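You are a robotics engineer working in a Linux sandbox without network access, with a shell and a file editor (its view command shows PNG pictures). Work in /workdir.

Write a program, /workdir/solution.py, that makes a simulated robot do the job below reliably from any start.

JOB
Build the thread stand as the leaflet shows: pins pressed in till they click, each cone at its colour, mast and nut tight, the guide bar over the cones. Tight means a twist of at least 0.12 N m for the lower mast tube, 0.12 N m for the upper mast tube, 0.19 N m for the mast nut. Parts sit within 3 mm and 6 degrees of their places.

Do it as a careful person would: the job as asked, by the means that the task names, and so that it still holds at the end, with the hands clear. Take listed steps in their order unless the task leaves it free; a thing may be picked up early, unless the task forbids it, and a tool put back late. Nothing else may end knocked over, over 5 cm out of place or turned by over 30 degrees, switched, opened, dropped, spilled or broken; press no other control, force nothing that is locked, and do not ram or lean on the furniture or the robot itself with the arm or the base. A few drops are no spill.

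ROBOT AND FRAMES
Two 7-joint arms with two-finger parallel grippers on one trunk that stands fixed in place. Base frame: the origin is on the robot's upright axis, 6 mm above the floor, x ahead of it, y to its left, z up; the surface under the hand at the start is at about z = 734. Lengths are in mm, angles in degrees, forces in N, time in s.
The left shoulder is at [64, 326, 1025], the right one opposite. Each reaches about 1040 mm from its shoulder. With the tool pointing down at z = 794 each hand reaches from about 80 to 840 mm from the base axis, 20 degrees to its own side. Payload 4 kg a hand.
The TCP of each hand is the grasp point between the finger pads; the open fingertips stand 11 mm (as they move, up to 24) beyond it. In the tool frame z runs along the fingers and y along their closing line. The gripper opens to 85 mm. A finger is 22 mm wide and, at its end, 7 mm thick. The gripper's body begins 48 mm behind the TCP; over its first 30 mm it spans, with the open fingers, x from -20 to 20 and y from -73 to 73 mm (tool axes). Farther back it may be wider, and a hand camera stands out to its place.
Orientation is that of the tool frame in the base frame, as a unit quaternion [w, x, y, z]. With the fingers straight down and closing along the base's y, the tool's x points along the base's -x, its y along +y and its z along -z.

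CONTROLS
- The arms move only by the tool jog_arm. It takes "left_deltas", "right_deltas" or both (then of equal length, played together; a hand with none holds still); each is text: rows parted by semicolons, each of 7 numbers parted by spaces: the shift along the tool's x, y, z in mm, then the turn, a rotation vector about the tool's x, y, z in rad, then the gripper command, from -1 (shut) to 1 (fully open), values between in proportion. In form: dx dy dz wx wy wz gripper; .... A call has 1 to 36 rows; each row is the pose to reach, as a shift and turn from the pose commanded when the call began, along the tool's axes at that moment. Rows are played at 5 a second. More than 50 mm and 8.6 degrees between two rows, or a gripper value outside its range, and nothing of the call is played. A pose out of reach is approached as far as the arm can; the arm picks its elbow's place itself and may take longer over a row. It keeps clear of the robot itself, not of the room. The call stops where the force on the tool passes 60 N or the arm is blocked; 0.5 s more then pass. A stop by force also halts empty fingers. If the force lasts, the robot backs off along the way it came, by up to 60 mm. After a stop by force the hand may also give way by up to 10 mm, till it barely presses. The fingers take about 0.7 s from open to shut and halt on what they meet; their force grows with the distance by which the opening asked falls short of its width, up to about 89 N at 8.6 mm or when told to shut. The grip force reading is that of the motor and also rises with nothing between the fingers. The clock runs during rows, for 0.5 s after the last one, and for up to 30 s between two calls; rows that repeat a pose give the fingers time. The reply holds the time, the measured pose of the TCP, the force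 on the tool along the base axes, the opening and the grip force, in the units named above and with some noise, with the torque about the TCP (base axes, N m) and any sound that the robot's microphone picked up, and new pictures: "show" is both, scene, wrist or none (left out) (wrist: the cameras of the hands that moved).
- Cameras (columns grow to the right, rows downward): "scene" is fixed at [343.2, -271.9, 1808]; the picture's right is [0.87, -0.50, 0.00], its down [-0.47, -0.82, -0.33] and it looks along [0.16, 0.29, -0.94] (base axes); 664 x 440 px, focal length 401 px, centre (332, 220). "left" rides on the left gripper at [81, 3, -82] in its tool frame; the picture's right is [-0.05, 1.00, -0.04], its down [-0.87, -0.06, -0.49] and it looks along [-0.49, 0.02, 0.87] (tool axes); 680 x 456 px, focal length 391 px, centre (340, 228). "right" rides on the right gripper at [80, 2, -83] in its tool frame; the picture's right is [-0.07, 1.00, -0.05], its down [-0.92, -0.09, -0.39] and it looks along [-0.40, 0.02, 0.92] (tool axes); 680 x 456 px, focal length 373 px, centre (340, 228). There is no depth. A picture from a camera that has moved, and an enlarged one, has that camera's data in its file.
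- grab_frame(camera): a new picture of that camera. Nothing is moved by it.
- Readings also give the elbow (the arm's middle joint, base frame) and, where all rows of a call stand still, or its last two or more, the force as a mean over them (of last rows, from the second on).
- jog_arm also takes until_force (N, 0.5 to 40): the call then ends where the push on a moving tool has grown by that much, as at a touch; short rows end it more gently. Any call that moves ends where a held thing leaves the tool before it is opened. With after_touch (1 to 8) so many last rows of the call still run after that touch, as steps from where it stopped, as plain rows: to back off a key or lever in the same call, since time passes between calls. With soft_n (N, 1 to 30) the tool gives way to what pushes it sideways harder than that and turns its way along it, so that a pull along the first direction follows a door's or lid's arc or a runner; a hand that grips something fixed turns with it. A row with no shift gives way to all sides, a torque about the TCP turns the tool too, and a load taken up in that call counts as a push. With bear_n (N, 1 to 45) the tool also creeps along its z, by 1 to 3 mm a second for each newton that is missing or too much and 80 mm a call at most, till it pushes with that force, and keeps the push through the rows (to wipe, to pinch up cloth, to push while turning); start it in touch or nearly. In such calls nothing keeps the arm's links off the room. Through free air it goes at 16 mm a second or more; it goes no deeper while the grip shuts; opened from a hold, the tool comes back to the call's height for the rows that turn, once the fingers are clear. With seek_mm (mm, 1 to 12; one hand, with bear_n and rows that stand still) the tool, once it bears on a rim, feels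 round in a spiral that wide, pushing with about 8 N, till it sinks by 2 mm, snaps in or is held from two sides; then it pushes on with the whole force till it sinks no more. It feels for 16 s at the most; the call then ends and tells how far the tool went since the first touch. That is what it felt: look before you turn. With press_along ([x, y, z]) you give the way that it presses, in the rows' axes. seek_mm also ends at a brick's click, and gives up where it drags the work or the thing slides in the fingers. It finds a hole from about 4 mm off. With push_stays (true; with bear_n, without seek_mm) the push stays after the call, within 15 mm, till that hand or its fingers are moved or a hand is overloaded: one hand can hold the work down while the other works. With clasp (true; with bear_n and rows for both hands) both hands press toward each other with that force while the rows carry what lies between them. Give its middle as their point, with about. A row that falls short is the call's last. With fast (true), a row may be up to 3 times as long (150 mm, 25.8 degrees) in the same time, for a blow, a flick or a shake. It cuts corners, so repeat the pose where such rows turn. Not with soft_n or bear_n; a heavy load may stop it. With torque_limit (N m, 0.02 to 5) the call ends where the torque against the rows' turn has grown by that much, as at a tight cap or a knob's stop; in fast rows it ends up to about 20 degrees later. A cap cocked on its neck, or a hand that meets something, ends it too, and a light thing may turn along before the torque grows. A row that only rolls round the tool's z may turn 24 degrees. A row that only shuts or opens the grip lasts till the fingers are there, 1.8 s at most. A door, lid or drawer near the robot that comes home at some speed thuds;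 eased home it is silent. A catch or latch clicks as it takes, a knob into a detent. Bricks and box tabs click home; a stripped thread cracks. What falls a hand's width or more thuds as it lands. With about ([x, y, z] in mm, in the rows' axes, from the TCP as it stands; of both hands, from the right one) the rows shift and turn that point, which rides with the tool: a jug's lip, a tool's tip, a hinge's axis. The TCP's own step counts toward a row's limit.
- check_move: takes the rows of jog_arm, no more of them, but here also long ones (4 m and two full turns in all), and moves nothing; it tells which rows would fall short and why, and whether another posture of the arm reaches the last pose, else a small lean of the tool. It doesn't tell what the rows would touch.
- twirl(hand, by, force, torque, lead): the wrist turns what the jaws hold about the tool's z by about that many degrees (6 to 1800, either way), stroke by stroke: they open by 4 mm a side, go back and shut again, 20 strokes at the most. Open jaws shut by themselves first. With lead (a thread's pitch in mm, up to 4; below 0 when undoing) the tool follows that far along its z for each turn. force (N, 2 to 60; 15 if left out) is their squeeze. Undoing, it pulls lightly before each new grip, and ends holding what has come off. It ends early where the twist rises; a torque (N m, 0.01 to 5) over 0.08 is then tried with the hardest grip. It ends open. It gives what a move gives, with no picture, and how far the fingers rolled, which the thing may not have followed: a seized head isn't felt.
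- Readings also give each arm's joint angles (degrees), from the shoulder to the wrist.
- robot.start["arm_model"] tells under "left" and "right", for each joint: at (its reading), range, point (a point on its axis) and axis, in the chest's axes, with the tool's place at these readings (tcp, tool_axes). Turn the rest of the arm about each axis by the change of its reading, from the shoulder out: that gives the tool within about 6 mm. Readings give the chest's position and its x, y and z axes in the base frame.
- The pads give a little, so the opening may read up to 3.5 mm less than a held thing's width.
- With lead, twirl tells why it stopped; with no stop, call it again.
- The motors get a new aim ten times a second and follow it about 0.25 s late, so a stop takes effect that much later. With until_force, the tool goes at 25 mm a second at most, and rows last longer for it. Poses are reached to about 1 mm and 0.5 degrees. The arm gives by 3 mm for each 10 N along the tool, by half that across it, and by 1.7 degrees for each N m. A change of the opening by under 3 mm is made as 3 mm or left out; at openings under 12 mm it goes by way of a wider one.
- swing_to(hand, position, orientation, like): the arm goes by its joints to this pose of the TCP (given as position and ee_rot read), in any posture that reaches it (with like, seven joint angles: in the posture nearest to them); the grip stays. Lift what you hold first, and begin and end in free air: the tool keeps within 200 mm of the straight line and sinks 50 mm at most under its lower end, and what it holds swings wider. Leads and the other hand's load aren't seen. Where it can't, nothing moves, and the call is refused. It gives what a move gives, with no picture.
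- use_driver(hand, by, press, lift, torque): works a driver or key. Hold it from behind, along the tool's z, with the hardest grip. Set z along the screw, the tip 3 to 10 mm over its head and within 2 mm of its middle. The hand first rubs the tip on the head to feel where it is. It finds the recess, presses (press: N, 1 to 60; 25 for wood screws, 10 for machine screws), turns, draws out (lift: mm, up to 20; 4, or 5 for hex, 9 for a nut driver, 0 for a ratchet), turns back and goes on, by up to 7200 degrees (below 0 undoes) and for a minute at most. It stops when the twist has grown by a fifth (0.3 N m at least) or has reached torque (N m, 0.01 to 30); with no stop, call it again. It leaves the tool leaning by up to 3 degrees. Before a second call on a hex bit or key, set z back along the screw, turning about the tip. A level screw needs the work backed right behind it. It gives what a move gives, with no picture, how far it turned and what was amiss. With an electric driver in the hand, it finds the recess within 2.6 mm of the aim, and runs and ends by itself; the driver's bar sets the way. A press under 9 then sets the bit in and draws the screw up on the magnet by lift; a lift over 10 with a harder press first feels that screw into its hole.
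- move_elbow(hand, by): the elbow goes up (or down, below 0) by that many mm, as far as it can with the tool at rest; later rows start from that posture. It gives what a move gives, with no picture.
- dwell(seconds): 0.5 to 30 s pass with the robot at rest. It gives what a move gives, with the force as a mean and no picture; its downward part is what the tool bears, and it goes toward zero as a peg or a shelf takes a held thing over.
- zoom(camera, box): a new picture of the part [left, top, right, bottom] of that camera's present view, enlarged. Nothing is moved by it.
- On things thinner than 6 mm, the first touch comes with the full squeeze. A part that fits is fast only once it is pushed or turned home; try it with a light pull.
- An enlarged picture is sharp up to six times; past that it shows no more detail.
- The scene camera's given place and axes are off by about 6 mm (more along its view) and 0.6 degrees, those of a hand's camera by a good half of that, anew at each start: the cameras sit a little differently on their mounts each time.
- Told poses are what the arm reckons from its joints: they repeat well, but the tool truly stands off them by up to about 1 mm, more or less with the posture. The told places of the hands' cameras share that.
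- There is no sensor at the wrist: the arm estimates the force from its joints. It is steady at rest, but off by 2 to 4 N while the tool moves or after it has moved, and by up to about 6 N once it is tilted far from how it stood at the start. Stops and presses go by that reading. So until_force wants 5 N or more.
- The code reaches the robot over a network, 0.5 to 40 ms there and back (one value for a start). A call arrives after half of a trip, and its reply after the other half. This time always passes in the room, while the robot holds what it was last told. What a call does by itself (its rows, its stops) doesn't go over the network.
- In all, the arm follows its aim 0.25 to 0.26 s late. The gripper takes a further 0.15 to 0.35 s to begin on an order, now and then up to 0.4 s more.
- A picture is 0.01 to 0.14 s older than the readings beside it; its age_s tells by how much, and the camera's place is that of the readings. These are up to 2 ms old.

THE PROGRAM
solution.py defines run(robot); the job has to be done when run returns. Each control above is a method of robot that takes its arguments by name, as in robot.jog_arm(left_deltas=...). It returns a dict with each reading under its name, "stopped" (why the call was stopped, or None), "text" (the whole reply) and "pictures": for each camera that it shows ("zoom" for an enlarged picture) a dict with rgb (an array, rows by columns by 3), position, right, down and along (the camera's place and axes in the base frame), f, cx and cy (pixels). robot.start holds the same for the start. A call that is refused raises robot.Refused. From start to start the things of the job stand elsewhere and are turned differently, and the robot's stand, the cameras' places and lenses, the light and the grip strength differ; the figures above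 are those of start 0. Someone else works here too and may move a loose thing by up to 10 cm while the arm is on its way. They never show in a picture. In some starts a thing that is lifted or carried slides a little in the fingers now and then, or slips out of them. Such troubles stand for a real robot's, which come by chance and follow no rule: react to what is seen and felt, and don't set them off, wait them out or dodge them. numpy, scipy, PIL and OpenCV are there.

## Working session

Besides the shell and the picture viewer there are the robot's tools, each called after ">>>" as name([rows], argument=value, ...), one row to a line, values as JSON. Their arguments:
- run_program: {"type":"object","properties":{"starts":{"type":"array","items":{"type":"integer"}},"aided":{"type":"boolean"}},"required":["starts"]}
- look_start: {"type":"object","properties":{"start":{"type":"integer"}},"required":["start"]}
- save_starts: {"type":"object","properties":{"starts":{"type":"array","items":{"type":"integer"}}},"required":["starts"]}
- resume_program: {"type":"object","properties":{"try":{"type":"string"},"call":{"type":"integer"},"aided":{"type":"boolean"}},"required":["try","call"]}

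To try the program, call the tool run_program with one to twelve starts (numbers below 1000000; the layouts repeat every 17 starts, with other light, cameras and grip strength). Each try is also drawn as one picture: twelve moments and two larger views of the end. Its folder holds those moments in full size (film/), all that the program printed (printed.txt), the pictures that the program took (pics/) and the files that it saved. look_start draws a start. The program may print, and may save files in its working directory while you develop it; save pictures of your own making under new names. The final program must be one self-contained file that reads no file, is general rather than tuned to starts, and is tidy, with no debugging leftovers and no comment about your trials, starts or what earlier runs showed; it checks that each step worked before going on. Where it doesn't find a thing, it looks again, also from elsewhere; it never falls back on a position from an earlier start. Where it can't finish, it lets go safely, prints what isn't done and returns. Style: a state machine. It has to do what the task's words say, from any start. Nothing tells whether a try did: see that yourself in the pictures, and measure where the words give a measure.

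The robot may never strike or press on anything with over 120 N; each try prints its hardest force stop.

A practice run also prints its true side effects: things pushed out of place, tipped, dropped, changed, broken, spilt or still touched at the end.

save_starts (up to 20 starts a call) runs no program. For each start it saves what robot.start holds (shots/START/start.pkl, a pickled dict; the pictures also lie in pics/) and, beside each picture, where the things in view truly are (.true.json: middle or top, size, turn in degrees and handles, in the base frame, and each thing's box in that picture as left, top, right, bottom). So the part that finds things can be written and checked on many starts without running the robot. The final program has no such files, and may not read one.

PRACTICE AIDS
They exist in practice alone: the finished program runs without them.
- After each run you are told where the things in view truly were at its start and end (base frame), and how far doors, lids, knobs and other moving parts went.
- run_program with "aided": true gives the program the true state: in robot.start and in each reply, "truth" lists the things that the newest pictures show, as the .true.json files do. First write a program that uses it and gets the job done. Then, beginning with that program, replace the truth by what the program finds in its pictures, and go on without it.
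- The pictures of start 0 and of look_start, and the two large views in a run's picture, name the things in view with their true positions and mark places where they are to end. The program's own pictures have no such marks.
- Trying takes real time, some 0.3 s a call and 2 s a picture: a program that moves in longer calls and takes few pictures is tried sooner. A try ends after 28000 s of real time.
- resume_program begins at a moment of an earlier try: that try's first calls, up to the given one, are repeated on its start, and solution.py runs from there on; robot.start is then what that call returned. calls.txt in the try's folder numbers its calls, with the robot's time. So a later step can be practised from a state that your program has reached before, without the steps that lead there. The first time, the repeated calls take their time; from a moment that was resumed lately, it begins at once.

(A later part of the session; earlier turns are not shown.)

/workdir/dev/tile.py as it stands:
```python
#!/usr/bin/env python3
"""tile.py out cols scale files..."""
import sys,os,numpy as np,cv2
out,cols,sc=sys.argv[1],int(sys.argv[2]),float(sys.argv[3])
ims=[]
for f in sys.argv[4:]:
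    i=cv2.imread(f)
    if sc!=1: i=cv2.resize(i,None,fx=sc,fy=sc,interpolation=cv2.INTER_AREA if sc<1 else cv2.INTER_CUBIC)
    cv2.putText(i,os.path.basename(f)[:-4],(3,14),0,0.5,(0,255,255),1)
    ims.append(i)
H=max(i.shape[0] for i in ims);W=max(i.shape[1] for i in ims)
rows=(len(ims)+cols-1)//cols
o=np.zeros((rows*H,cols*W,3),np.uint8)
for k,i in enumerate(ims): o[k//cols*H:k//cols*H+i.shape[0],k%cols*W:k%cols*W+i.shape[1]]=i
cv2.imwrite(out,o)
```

View /workdir/v/a.png

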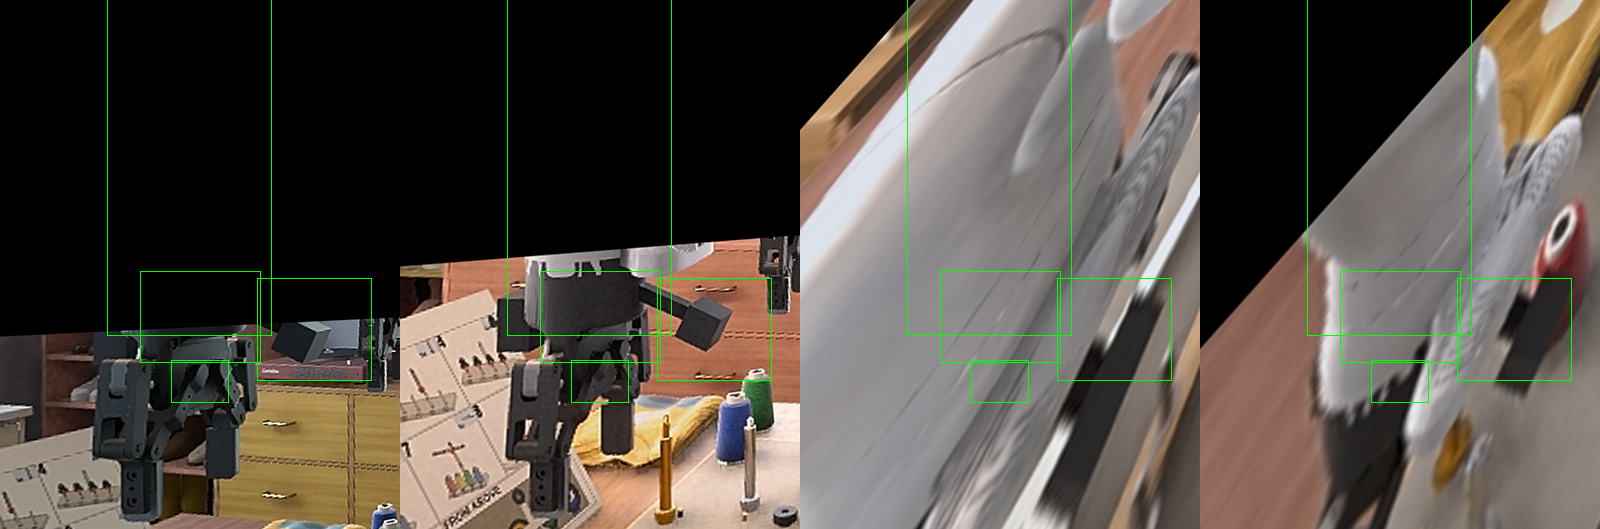

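```bash
cd /workdir && cat dev/e8.py | cut -c1-260; cat runs/014_start15/printed.txt | cut -c1-220 | head -50; tail -22 dev/e6.py | cut -c1-220;  tail -25 runs/012_start15/printed.txt | cut -c1-200; cat dev/e7.py; cat runs/013_start15/printed.txt | cut -c1-200 | head -30
```

```text
def main(robot):
    R=Arm(robot,'right')
    def roll(d,n=3,tag='',pic=False):
        R.take(robot.jog_arm(right_deltas=';'.join([f'0 0 0 0 0 {np.radians(d):.5f} {R.g}']*n)))
        y=''
        if pic: y=[(x['yaw']) for x in R.snap('t')['truth'] if 'lower' in x['name'] or 'base' in x['name']]
        print(tag,f'yaw {azimuth(R.R[:,0]):.1f} M {R.M} F {R.F} w {R.w}',y,R.r.get('heard',''),R.r['stopped'] or '')
    R.grip(22)
    for i in range(4): roll(-20,tag='free ccw')
    R.grip(0); roll(0,tag='shut',pic=True)
    for i in range(10): roll(-1,tag='loosen',pic=i%3==2)
    for i in range(6): roll(-5,tag='loosen',pic=i%3==2)
    for i in range(5): roll(5,tag='tighten',pic=i%3==2)
    m0=R.M[2]
    for i in range(40):
        roll(2,tag='tighten',pic=i%3==2)
        if abs(R.M[2]-m0)>.9: break
    R.grip(22); roll(0,tag='open',pic=True)
free ccw yaw -56.5 M [ 0.39  0.28 -0.32] F [ 0.7 -1.9  0.6] w 22.4   
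free ccw yaw -36.1 M [-0.16  0.3   0.02] F [1.  0.7 2.2] w 22.4   
free ccw yaw -16.2 M [ 0.09  0.27 -0.24] F [ 0.7 -1.5  1.3] w 22.4   
free ccw yaw 3.8 M [ 0.19  0.18 -0.13] F [ 0.9 -1.6  0.2] w 22.4   
shut yaw 3.7 M [ 0.29  0.18 -0.12] F [ 0.7 -1.6  0.2] w 12.9 [68.0, 104.0]  
loosen yaw 4.5 M [ 0.31  0.41 -0.27] F [ 1.8 -1.4  1.2] w 12.9   
loosen yaw 5.4 M [ 0.32  0.39 -0.22] F [ 1.4 -1.   1.2] w 12.9   
loosen yaw 6.3 M [ 0.42  0.45 -0.35] F [ 1.7 -2.   0.5] w 12.9 [68.0, 107.0]  
loosen yaw 7.3 M [ 0.39  0.35 -0.34] F [ 1.3 -1.7  0.5] w 12.9   
loosen yaw 8.4 M [ 0.16  0.43 -0.4 ] F [ 1.2 -0.7  0.8] w 12.9   
loosen yaw 9.5 M [ 0.22  0.4  -0.4 ] F [ 1.1 -1.   1.1] w 12.9 [68.0, 110.0]  
loosen yaw 10.3 M [ 0.22  0.29 -0.39] F [ 0.8 -1.1  1.3] w 12.9   
loosen yaw 11.7 M [ 0.43  0.34 -0.39] F [ 0.4 -2.   2. ] w 12.9   
loosen yaw 12.5 M [ 0.37  0.4  -0.46] F [ 0.8 -1.4  1. ] w 12.9 [68.0, 113.0]  
loosen yaw 13.3 M [ 0.42  0.36 -0.4 ] F [ 1.2 -1.6  1.6] w 12.9   
loosen yaw 18.5 M [ 0.14  0.06 -0.4 ] F [ 0.2 -0.8  0.9] w 12.9   
loosen yaw 23.8 M [ 0.24  0.22 -0.32] F [ 0.6 -1.   1.1] w 12.9   
loosen yaw 28.7 M [ 0.15  0.43 -0.22] F [ 1.1 -1.9  0.4] w 12.9 [68.0, 129.0]  
loosen yaw 33.7 M [ 0.1   0.42 -0.18] F [ 1.3 -0.8  1.2] w 12.9   
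loosen yaw 38.6 M [ 0.22  0.11 -0.18] F [-0.4 -2.3  1.2] w 12.9   
loosen yaw 43.5 M [ 0.28  0.04 -0.19] F [-0.4 -1.4  0.6] w 12.9 [68.0, 144.0]  
tighten yaw 38.8 M [ 0.07  0.04 -0.23] F [-0.1  0.8  1.8] w 12.9   
tighten yaw 33.5 M [ 0.26  0.28 -0.24] F [ 0.9 -1.4  2.1] w 12.9   
tighten yaw 28.7 M [ 0.33  0.49 -0.2 ] F [ 1.4 -1.   1.1] w 12.9 [68.0, 129.0]  
tighten yaw 23.9 M [ 0.39  0.33 -0.25] F [ 0.3 -1.6  0.3] w 12.9   
tighten yaw 18.9 M [ 0.37  0.32 -0.23] F [-0.4 -1.5  1.4] w 12.9   
tighten yaw 17.0 M [ 0.38  0.39 -0.13] F [ 1.2 -2.1  0.5] w 12.9   
tighten yaw 15.2 M [-0.07  0.54 -0.16] F [1.4 0.2 1.6] w 12.9   
tighten yaw 13.1 M [ 0.34  0.52 -0.17] F [ 2.  -2.3  0.4] w 12.9 [68.0, 113.0]  
tighten yaw 10.7 M [ 0.45  0.34 -0.08] F [ 1.3 -2.2  2.4] w 12.9   
tighten yaw 8.9 M [ 0.64  0.42 -0.1 ] F [ 1.2 -2.9  2.2] w 12.9   
tighten yaw 6.9 M [ 0.61  0.47 -0.07] F [ 1.1 -3.3 -0.5] w 12.9 [68.0, 107.0]  
tighten yaw 5.2 M [ 0.13  0.48 -0.06] F [ 0.9 -1.8 -0.7] w 12.9   
tighten yaw 2.9 M [ 0.09  0.6  -0.09] F [ 2.3 -1.2  1.1] w 12.9   
tighten yaw 1.7 M [-0.05  0.46  0.31] F [ 1.4 -1.3  1.1] w 12.9 [68.0, 103.0]  
tighten yaw -0.3 M [0.02 0.37 0.44] F [ 1.1 -1.7  1. ] w 12.9   
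tighten yaw -2.5 M [-0.06  0.39  0.25] F [ 1.  -1.  -0.4] w 12.9   
tighten yaw -4.6 M [-0.05  0.17  0.24] F [ 0.6 -0.7  1.3] w 12.9 [68.0, 103.0]  
tighten yaw -6.5 M [0.2  0.5  0.08] F [ 2.3 -1.5  0.4] w 12.9   
tighten yaw -8.7 M [0.01 0.51 0.09] F [ 2.9 -0.9  0. ] w 12.9   
tighten yaw -10.6 M [0.27 0.25 0.16] F [ 0.6 -0.9 -0.1] w 12.9 [68.0, 103.0]  
tighten yaw -12.4 M [-0.08  0.38  0.25] F [ 1.6 -0.2  1.3] w 12.9   
tighten yaw -14.6 M [0.08 0.35 0.1 ] F [ 1.3 -1.6  0.5] w 12.9   
tighten yaw -16.3 M [0.07 0.23 0.09] F [ 0.7 -0.4  1.7] w 12.9 [68.0, 103.0]  
tighten yaw -18.4 M [0.38 0.4  0.19] F [ 1.5 -2.   0.5] w 12.9   
tighten yaw -20.5 M [0.49 0.34 0.18] F [ 1.9 -2.4  1.3] w 12.9   
tighten yaw -22.4 M [0.3  0.12 0.2 ] F [ 1.  -1.7  0.3] w 12.9 [68.0, 103.0]  
tighten yaw -24.6 M [0.35 0.27 0.21] F [ 2.2 -3.9  1.8] w 12.9   
tighten yaw -26.6 M [0.35 0.24 0.21] F [ 2.8 -3.2  2. ] w 12.9   
tighten yaw -28.5 M [0.53 0.27 0.2 ] F [ 1.9 -5.1  2.5] w 12.9 [68.0, 103.0]  
def main(robot):
    L=Arm(robot,'left'); R=Arm(robot,'right')
    R.show(); print(R.yaw)
    b=Pose([541.25,24.23,757.8],turn(UP*67.97)); st=b.at([0,34.85*S,0]); h=b.at(np.array([96,-17.5,0])*S)
    robot.start['pictures'].update(robot.grab_frame(camera='scene')['pictures'])
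    s2=st+UP*96*S; s3=s2+UP*96*S; gp=np.array([533.3,28.06,980.87])
    def re(R):
        y=R.R[:,1]; yaw=np.degrees(np.arctan2(y[0],-y[1])); mid=40+R.q[6]; R.yaw=mid+(yaw-mid+180)%360-180; R.g=R.w/42.5-1
    L.still(3,bear_n=10,seek_mm=2.5,press_along=list(L.R.T@-UP)); L.show('seek'); print(L.p-gp); tr(L,'bar')
    L.go(L.p-[0,0,20],step=3,until_force=8); L.show('touch'); print(L.p-gp); tr(L,'bar'); L.grip(28); L.go(L.p+[0,0,70]); tr(L,'bar')
    L.go([420,380,1050],yaw=-180,tilt=0); szoom(robot,s3,6,'s_bar')
    p=np.array([469.8,-187.7,749.3]); off=np.array([0,0,27.])
    R.grip(42); R.go(p+off+[0,0,100],yaw=160); exact(R,p+off,step=15); R.grip(0); R.still(2); R.show('nut'); R.go(R.p+[0,0,260]); R.snap('nut'); assert R.w>20
    s4=s3+UP*16; R.go(s4+off+[0,0,35],yaw=140); exact(R,s4+off+[0,0,14],step=15); R.snap('over')
    R.go(R.p-[0,0,16],step=2,until_force=6); R.show('touch'); print(R.p-off-s4); tr(R,'nut|bar')
    szoom(robot,s3,6,'s_nut'); R.take(robot.twirl(hand='right',by=1800,force=30,torque=0.25,lead=1.25)); R.show('twirl'); print(R.p-off-s4); tr(R,'mast|base|bar')
    R.take(robot.twirl(hand='right',by=100,force=30,torque=0.4,lead=1.25)); R.show('twirl'); print(R.p-off-s4); tr(R,'mast|base|bar')
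    re(R); R.grip(50); R.go(R.p+[0,0,50]); R.go([420,-300,1050],yaw=120); R.show()
    szoom(robot,s3,6,'s_end'); szoom(robot,s2,6,'s_joint')
seek left t=399.4 rt=239 p=[533.4  27.5 983.3] w=14.1 gf=71.4 F=[ 0.9 -0.6  0.8] M=[0.1  0.23 0.11] q=[  6.3  47.  -59.2  67.7  40.8  82.7 142.5] el=[363.0, 304.9, 1315.8] stop=stopped in row 3 (left 
     ['the left tool went since the first touch: [0.0, -0.3, -16.2]', 'stopped in row 3 (left hand): it sank and bears again, or is held from two sides; the commanded pose is now the measured one']
[ 0.1  -0.56  2.43]
   truth  [('thread guide bar', [532.0, 28.0, 964.0], 68.0, 2, [955.0, 974.0])]
touch left t=400.7 rt=243 p=[533.   27.7 983.7] w=14.1 gf=71.7 F=[ 1.2 -0.9  0.1] M=[ 0.25  0.1  -0.01] q=[  5.5  46.3 -59.5  69.3  40.9  81.  142. ] el=[359.9, 310.1, 1320.0] stop=stopped in row 4 (l
     ["stopped in row 4 (left hand): the force on the tool changed by as much as was asked; the commanded pose now lies on the row's line, as far along as the tool got"]
[-0.3  -0.36  2.83]
   truth  [('thread guide bar', [532.0, 28.0, 965.0], 68.0, 1, [955.0, 974.0])]
   truth  [('thread guide bar', [531.0, 27.0, 964.0], 66.0, 3, [954.0, 974.0])]
   err [ 0.6 -1.   0.7] [-0.2  0.6 -0.2]
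nut right t=415.2 rt=261 p=[ 469.6 -187.1  776.3] w=27.7 gf=71.7 F=[ 1.3 -3.3  2.2] M=[0.39 0.51 0.06] q=[  7.8  40.6 -16.2 108.   18.6  33.9 124.1] el=[331.2, -297.8, 1345.0] stop=None
   err [-0.14 -0.03  0.4 ] [-0.04 -0.03  0.5 ]
touch right t=425.9 rt=283 p=[ 508.3   38.2 1006.9] w=27.7 gf=71.9 F=[ 1.2 -0.8  1.1] M=[ 0.01  0.31 -0.07] q=[ 31.1  40.9 -18.3  56.1  11.7  84.6  93.8] el=[296.9, -194.0, 1344.0] stop=stopped in row
     ["stopped in row 7 (right hand): the force on the tool changed by as much as was asked; the commanded pose now lies on the row's line, as far along as the tool got"]
[0.16 0.57 9.3 ]
   truth  [('mast nut', [509.0, 38.0, 987.0], -129.0, 0, [980.0, 995.0]), ('thread guide bar', [532.0, 27.0, 964.0], 66.0, 3, [953.0, 974.0])]
twirl right t=492.2 rt=435 p=[ 509.    38.2 1003.6] w=41.0 gf=0.0 F=[ 0.1 -0.6  1.5] M=[ 0.13  0.19 -0.1 ] q=[  54.3   41.2   32.9   58.3  -20.5   85.2 -167.2] el=[229.0, -107.0, 1338.9] stop=None
     ['fingers rolled: 1000.0', 'strokes: 6']
[0.86 0.57 6.  ]
   truth  [('lower mast tube', [508.0, 38.0, 813.0], 104.0, 0, [758.0, 867.0]), ('upper mast tube', [508.0, 38.0, 921.0], -88.0, 0, [857.0, 984.0]), ('mast nut', [508.0, 38.0, 984.0], -49.0, 0, [976.0
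twirl right t=514.5 rt=481 p=[ 508.1   38.9 1003.9] w=41.0 gf=0.0 F=[-0.4 -1.7  2. ] M=[ 0.21  0.09 -0.09] q=[  52.1   40.8   27.8   57.5  -17.2   85.3 -149.4] el=[234.8, -114.9, 1340.9] stop=None
     ['fingers rolled: 100.0', 'strokes: 2']
[-0.04  1.27  6.3 ]
   truth  [('lower mast tube', [508.0, 38.0, 813.0], 104.0, 0, [758.0, 867.0]), ('upper mast tube', [508.0, 38.0, 921.0], -88.0, 0, [857.0, 984.0]), ('mast nut', [508.0, 38.0, 983.0], -149.0, 0, [976.
 right t=524.7 rt=490 p=[ 420.6 -300.7 1049.9] w=50.5 gf=0.0 F=[ 0.3 -1.4  1.9] M=[ 0.25  0.27 -0.16] q=[ -2.5   8.2  -7.6  97.    0.7  74.8 114.7] el=[118.8, -337.8, 1441.0] stop=None
def main(robot):
    L=Arm(robot,'left'); R=Arm(robot,'right')
    robot.start['pictures'].update(robot.grab_frame(camera='scene')['pictures'])
    s3=np.array([508.1,37.6,955])
    for tq in (.22,.22,.3,.45,.7):
        R.take(robot.twirl(hand='right',by=1800,force=30,torque=tq,lead=1.25)); R.show(f'twirl {tq}'); tr(R,'mast|base|bar'); szoom(robot,s3,6,'s_nut')
    R.g=0; R.grip(50); R.rows([(R.p+[0,0,40],R.R)])
twirl 0.22 right t=578.8 rt=365 p=[ 507.9   38.5 1001.7] w=41.0 gf=0.0 F=[ 0.5 -0.9  2.1] M=[ 0.09  0.33 -0.18] q=[  52.7   40.7   28.6   58.3  -17.4   84.6 -158.9] el=[233.0, -113.0, 1342.0] stop=Non
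     ['fingers rolled: 730.0', 'strokes: 5']
   truth  [('lower mast tube', [508.0, 38.0, 813.0], 104.0, 0, [758.0, 867.0]), ('upper mast tube', [508.0, 38.0, 921.0], -88.0, 0, [857.0, 984.0]), ('mast nut', [508.0, 38.0, 981.0], -160.0, 0, [973.
twirl 0.22 right t=603.2 rt=416 p=[ 507.7   38.  1001.8] w=41.0 gf=0.1 F=[0.2 0.3 0. ] M=[-0.14  0.16 -0.29] q=[ 34.2  40.6 -13.   56.6   9.8  84.   14.1] el=[289.1, -182.0, 1345.1] stop=the twist at 
     ['fingers rolled: 42.0', 'strokes: 2', 'stopped: the twist at the wrist rose to the torque asked for']
   truth  [('lower mast tube', [508.0, 38.0, 813.0], 105.0, 0, [758.0, 867.0]), ('upper mast tube', [508.0, 38.0, 921.0], -87.0, 0, [857.0, 984.0]), ('thread stand base', [541.0, 24.0, 754.0], 68.0, 0
twirl 0.3 right t=615.8 rt=446 p=[ 508.    37.9 1002. ] w=41.0 gf=0.1 F=[-0.8 -1.7  0.4] M=[ 0.17  0.03 -0.02] q=[ 34.9  40.6 -11.1  56.2   8.2  84.4   6.1] el=[286.9, -178.0, 1344.9] stop=the twist a
     ['fingers rolled: 2.0', 'strokes: 2', 'stopped: the twist at the wrist rose to the torque asked for']
   truth  [('lower mast tube', [508.0, 38.0, 813.0], 105.0, 0, [758.0, 867.0]), ('upper mast tube', [508.0, 38.0, 921.0], -87.0, 0, [857.0, 984.0]), ('thread stand base', [541.0, 24.0, 754.0], 68.0, 0
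twirl 0.45 right t=628.4 rt=473 p=[ 508.    37.9 1002.3] w=41.0 gf=0.1 F=[1.  0.1 0.7] M=[-0.26  0.24 -0.21] q=[35.7 40.6 -8.9 56.   6.6 84.5 -3.1] el=[285.0, -175.1, 1345.0] stop=the twist at the wri
     ['fingers rolled: 2.0', 'strokes: 2', 'stopped: the twist at the wrist rose to the torque asked for']
   truth  [('lower mast tube', [508.0, 38.0, 813.0], 106.0, 0, [758.0, 867.0]), ('upper mast tube', [508.0, 38.0, 921.0], -86.0, 0, [857.0, 984.0]), ('thread stand base', [541.0, 24.0, 754.0], 68.0, 0
twirl 0.7 right t=641.1 rt=502 p=[ 508.    38.1 1002.5] w=41.0 gf=0.0 F=[-0.1 -1.2  1.3] M=[ 0.28  0.12 -0.15] q=[ 36.9  40.6  -6.4  55.7   5.   84.9 -13.6] el=[281.9, -170.0, 1344.9] stop=the twist a
     ['fingers rolled: 2.0', 'strokes: 2', 'stopped: the twist at the wrist rose to the torque asked for']
   truth  [('lower mast tube', [508.0, 38.0, 813.0], 106.0, 0, [758.0, 867.0]), ('upper mast tube', [508.0, 38.0, 921.0], -86.0, 0, [857.0, 984.0]), ('mast nut', [508.0, 38.0, 981.0], 115.0, 0, [973.0
```

```bash
cd /workdir
cd runs; python3 ../dev/tile.py ../v/a.png 1 0.8 020_start21/show0100.jpg 020_start24/show0343.jpg 020_start24/show0375.jpg 020_start24/show0463.jpg; grep -h -E "VERIFY|held|height|press" 020_start21/log.txt | sed -E 's/.*s\] //' | cut -c1-70 | paste - - - | head -14
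```

```text
held 0.53 [ 0.8  0.1 -0.5] 0.11 off [ 1.7 -0.6 29.5] 7.60	height [0.4 0.2 9.2]	press 30 None [ 3.9 -1.   4.1] None
press 44 None [ 7.7 -1.9  3. ] None	VERIFY pin 0.30 [ 0.7 -0.   2.5] 1.01 -0.13 True	press 30 None [ 1.7 -0.4  3.4] None
press 44 snap [ 1.6 -0.6 -2.2] None	VERIFY pin 0.57 [-0.2  0.2 -0.1] 1.26 0.20 True	held 0.59 [ 0.   0.2 -0.8] 0.74 off [ 0.9 -0.3 29.4] 7.10
height [-0.7 -0.2  9.2]	press 30 None [ 1.  -0.6  4.3] None	press 44 snap [ 3.6  0.3 -1.1] None
VERIFY pin 0.42 [-0.4 -0.1  0.6] 0.01 -0.00 True	held 0.56 [-1.2 -0.2  0.1] 0.97 off [ 0.8 -0.4 28.1] 7.10	height [-0.3 -0.1  8.6]
press 30 None [-0.2 -0.6  4. ] None	press 44 snap [ 0.4 -0.3 -0.8] None	VERIFY pin 0.55 [-0.1  0.2  0.1] 0.33 0.06 True
held 0.57 [-0.8  0.6 -0.5] 0.77 off [-0.1 -0.5 30.1] 7.10	height [ 0.  -0.1  8.7]	press 30 snap [ 0.5 -0.2 -0.9] None
VERIFY pin 0.60 [-0.1  0.2  0.1] 0.53 0.01 True	held 0.59 [-0.8  0.2 -0.3] 0.34 off [-1.  -0.  27.4] 12.00	height [ 0.2 -0.   4.8]
VERIFY lower mast tube 0.59 [0.  0.2 0.5] 0.18 -0.02 True	!! Setback: the left arm stopped in row 20 (left hand): the held thing	held 0.77 [ 0.3  0.1 -0.5] 0.51 off [ 1.2  1.  79.4] 24.40
height [0.5 0.1 0. ]	VERIFY cone holder 0.59 [-0.4  0.5 -1.2] 0.34 -179.82 True	held 0.68 [-0.1 -0.4  0.3] 0.02 off [ 0.8  0.6 77.1] 24.40
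height [-0.1  0.3 -0.2]	VERIFY cone holder 0.66 [-0.6 -0.1  0.3] 0.82 149.98 True	held 0.55 [-0.1  0.4  0.5] 0.08 off [-0.6 -0.6 77.1] 24.80
height [ 0.2  0.  -1. ]	VERIFY cone holder 0.62 [-0.5  0.1 -0.1] 0.45 89.73 True	
```

View /workdir/v/a.png

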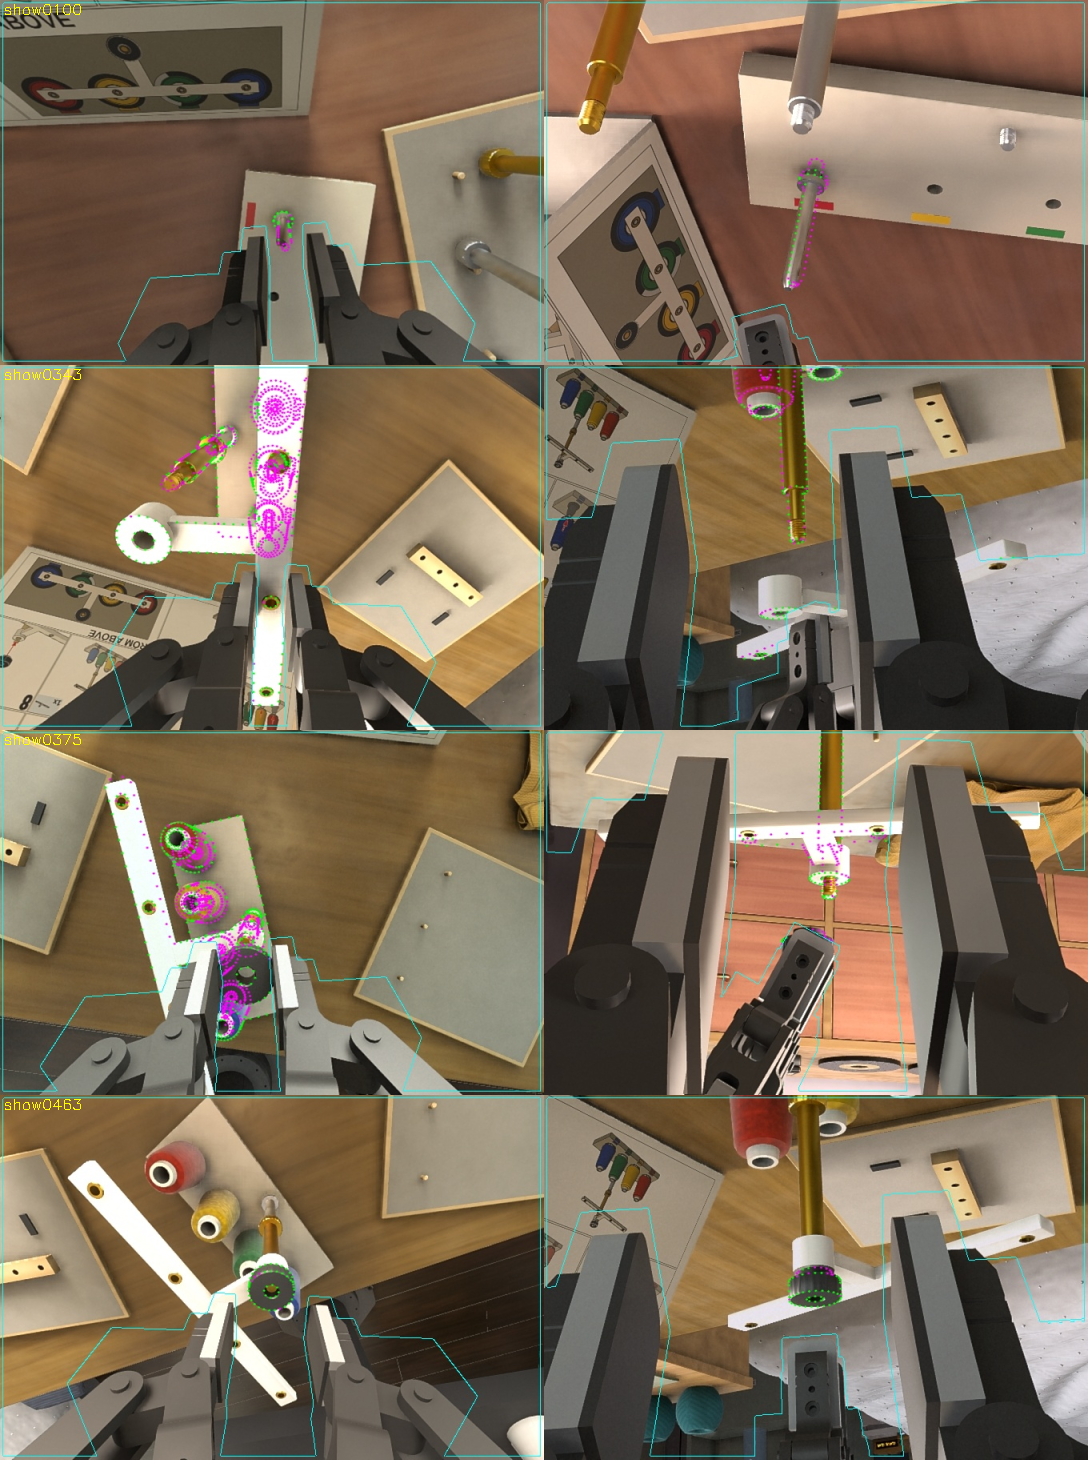

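```bash
cd /workdir; wc -l src/*.py dev/*.py; ls
```

```text
   101 src/10_geometry.py
   168 src/20_shapes.py
   179 src/30_vision.py
   207 src/35_finding.py
   161 src/40_arm.py
   204 src/50_bench.py
   221 src/60_planning.py
   448 src/70_builder.py
    27 dev/ba.py
    40 dev/cal0.py
    22 dev/calls.py
     7 dev/ct.py
    64 dev/data.py
    15 dev/e1.py
    29 dev/e2.py
    27 dev/e3.py
    37 dev/e4.py
    28 dev/e5.py
    19 dev/e6.py
     7 dev/e7.py
    18 dev/e8.py
    17 dev/ed.py
    45 dev/f1.py
    17 dev/fing.py
    78 dev/lib0.py
   251 dev/lib1.py
    17 dev/lt.py
     8 dev/mont.py
    26 dev/p1.py
    58 dev/rec.py
    28 dev/s1.py
    57 dev/shape.py
    32 dev/shape1.py
    39 dev/shape2.py
    15 dev/summ.py
     5 dev/t1.py
     8 dev/t10.py
    10 dev/t2.py
    18 dev/t3.py
    18 dev/t4.py
    10 dev/t5.py
    38 dev/t6.py
    19 dev/t7.py
    17 dev/t8.py
     8 dev/t9.py
    15 dev/tile.py
    15 dev/track.py
     4 dev/u1.py
     8 dev/u2.py
     8 dev/u3.py
     7 dev/u4.py
    19 dev/u5.py
    60 dev/vis0.py
  3004 total
dev
pics
runs
shots
solution.py
src
start0
v
```

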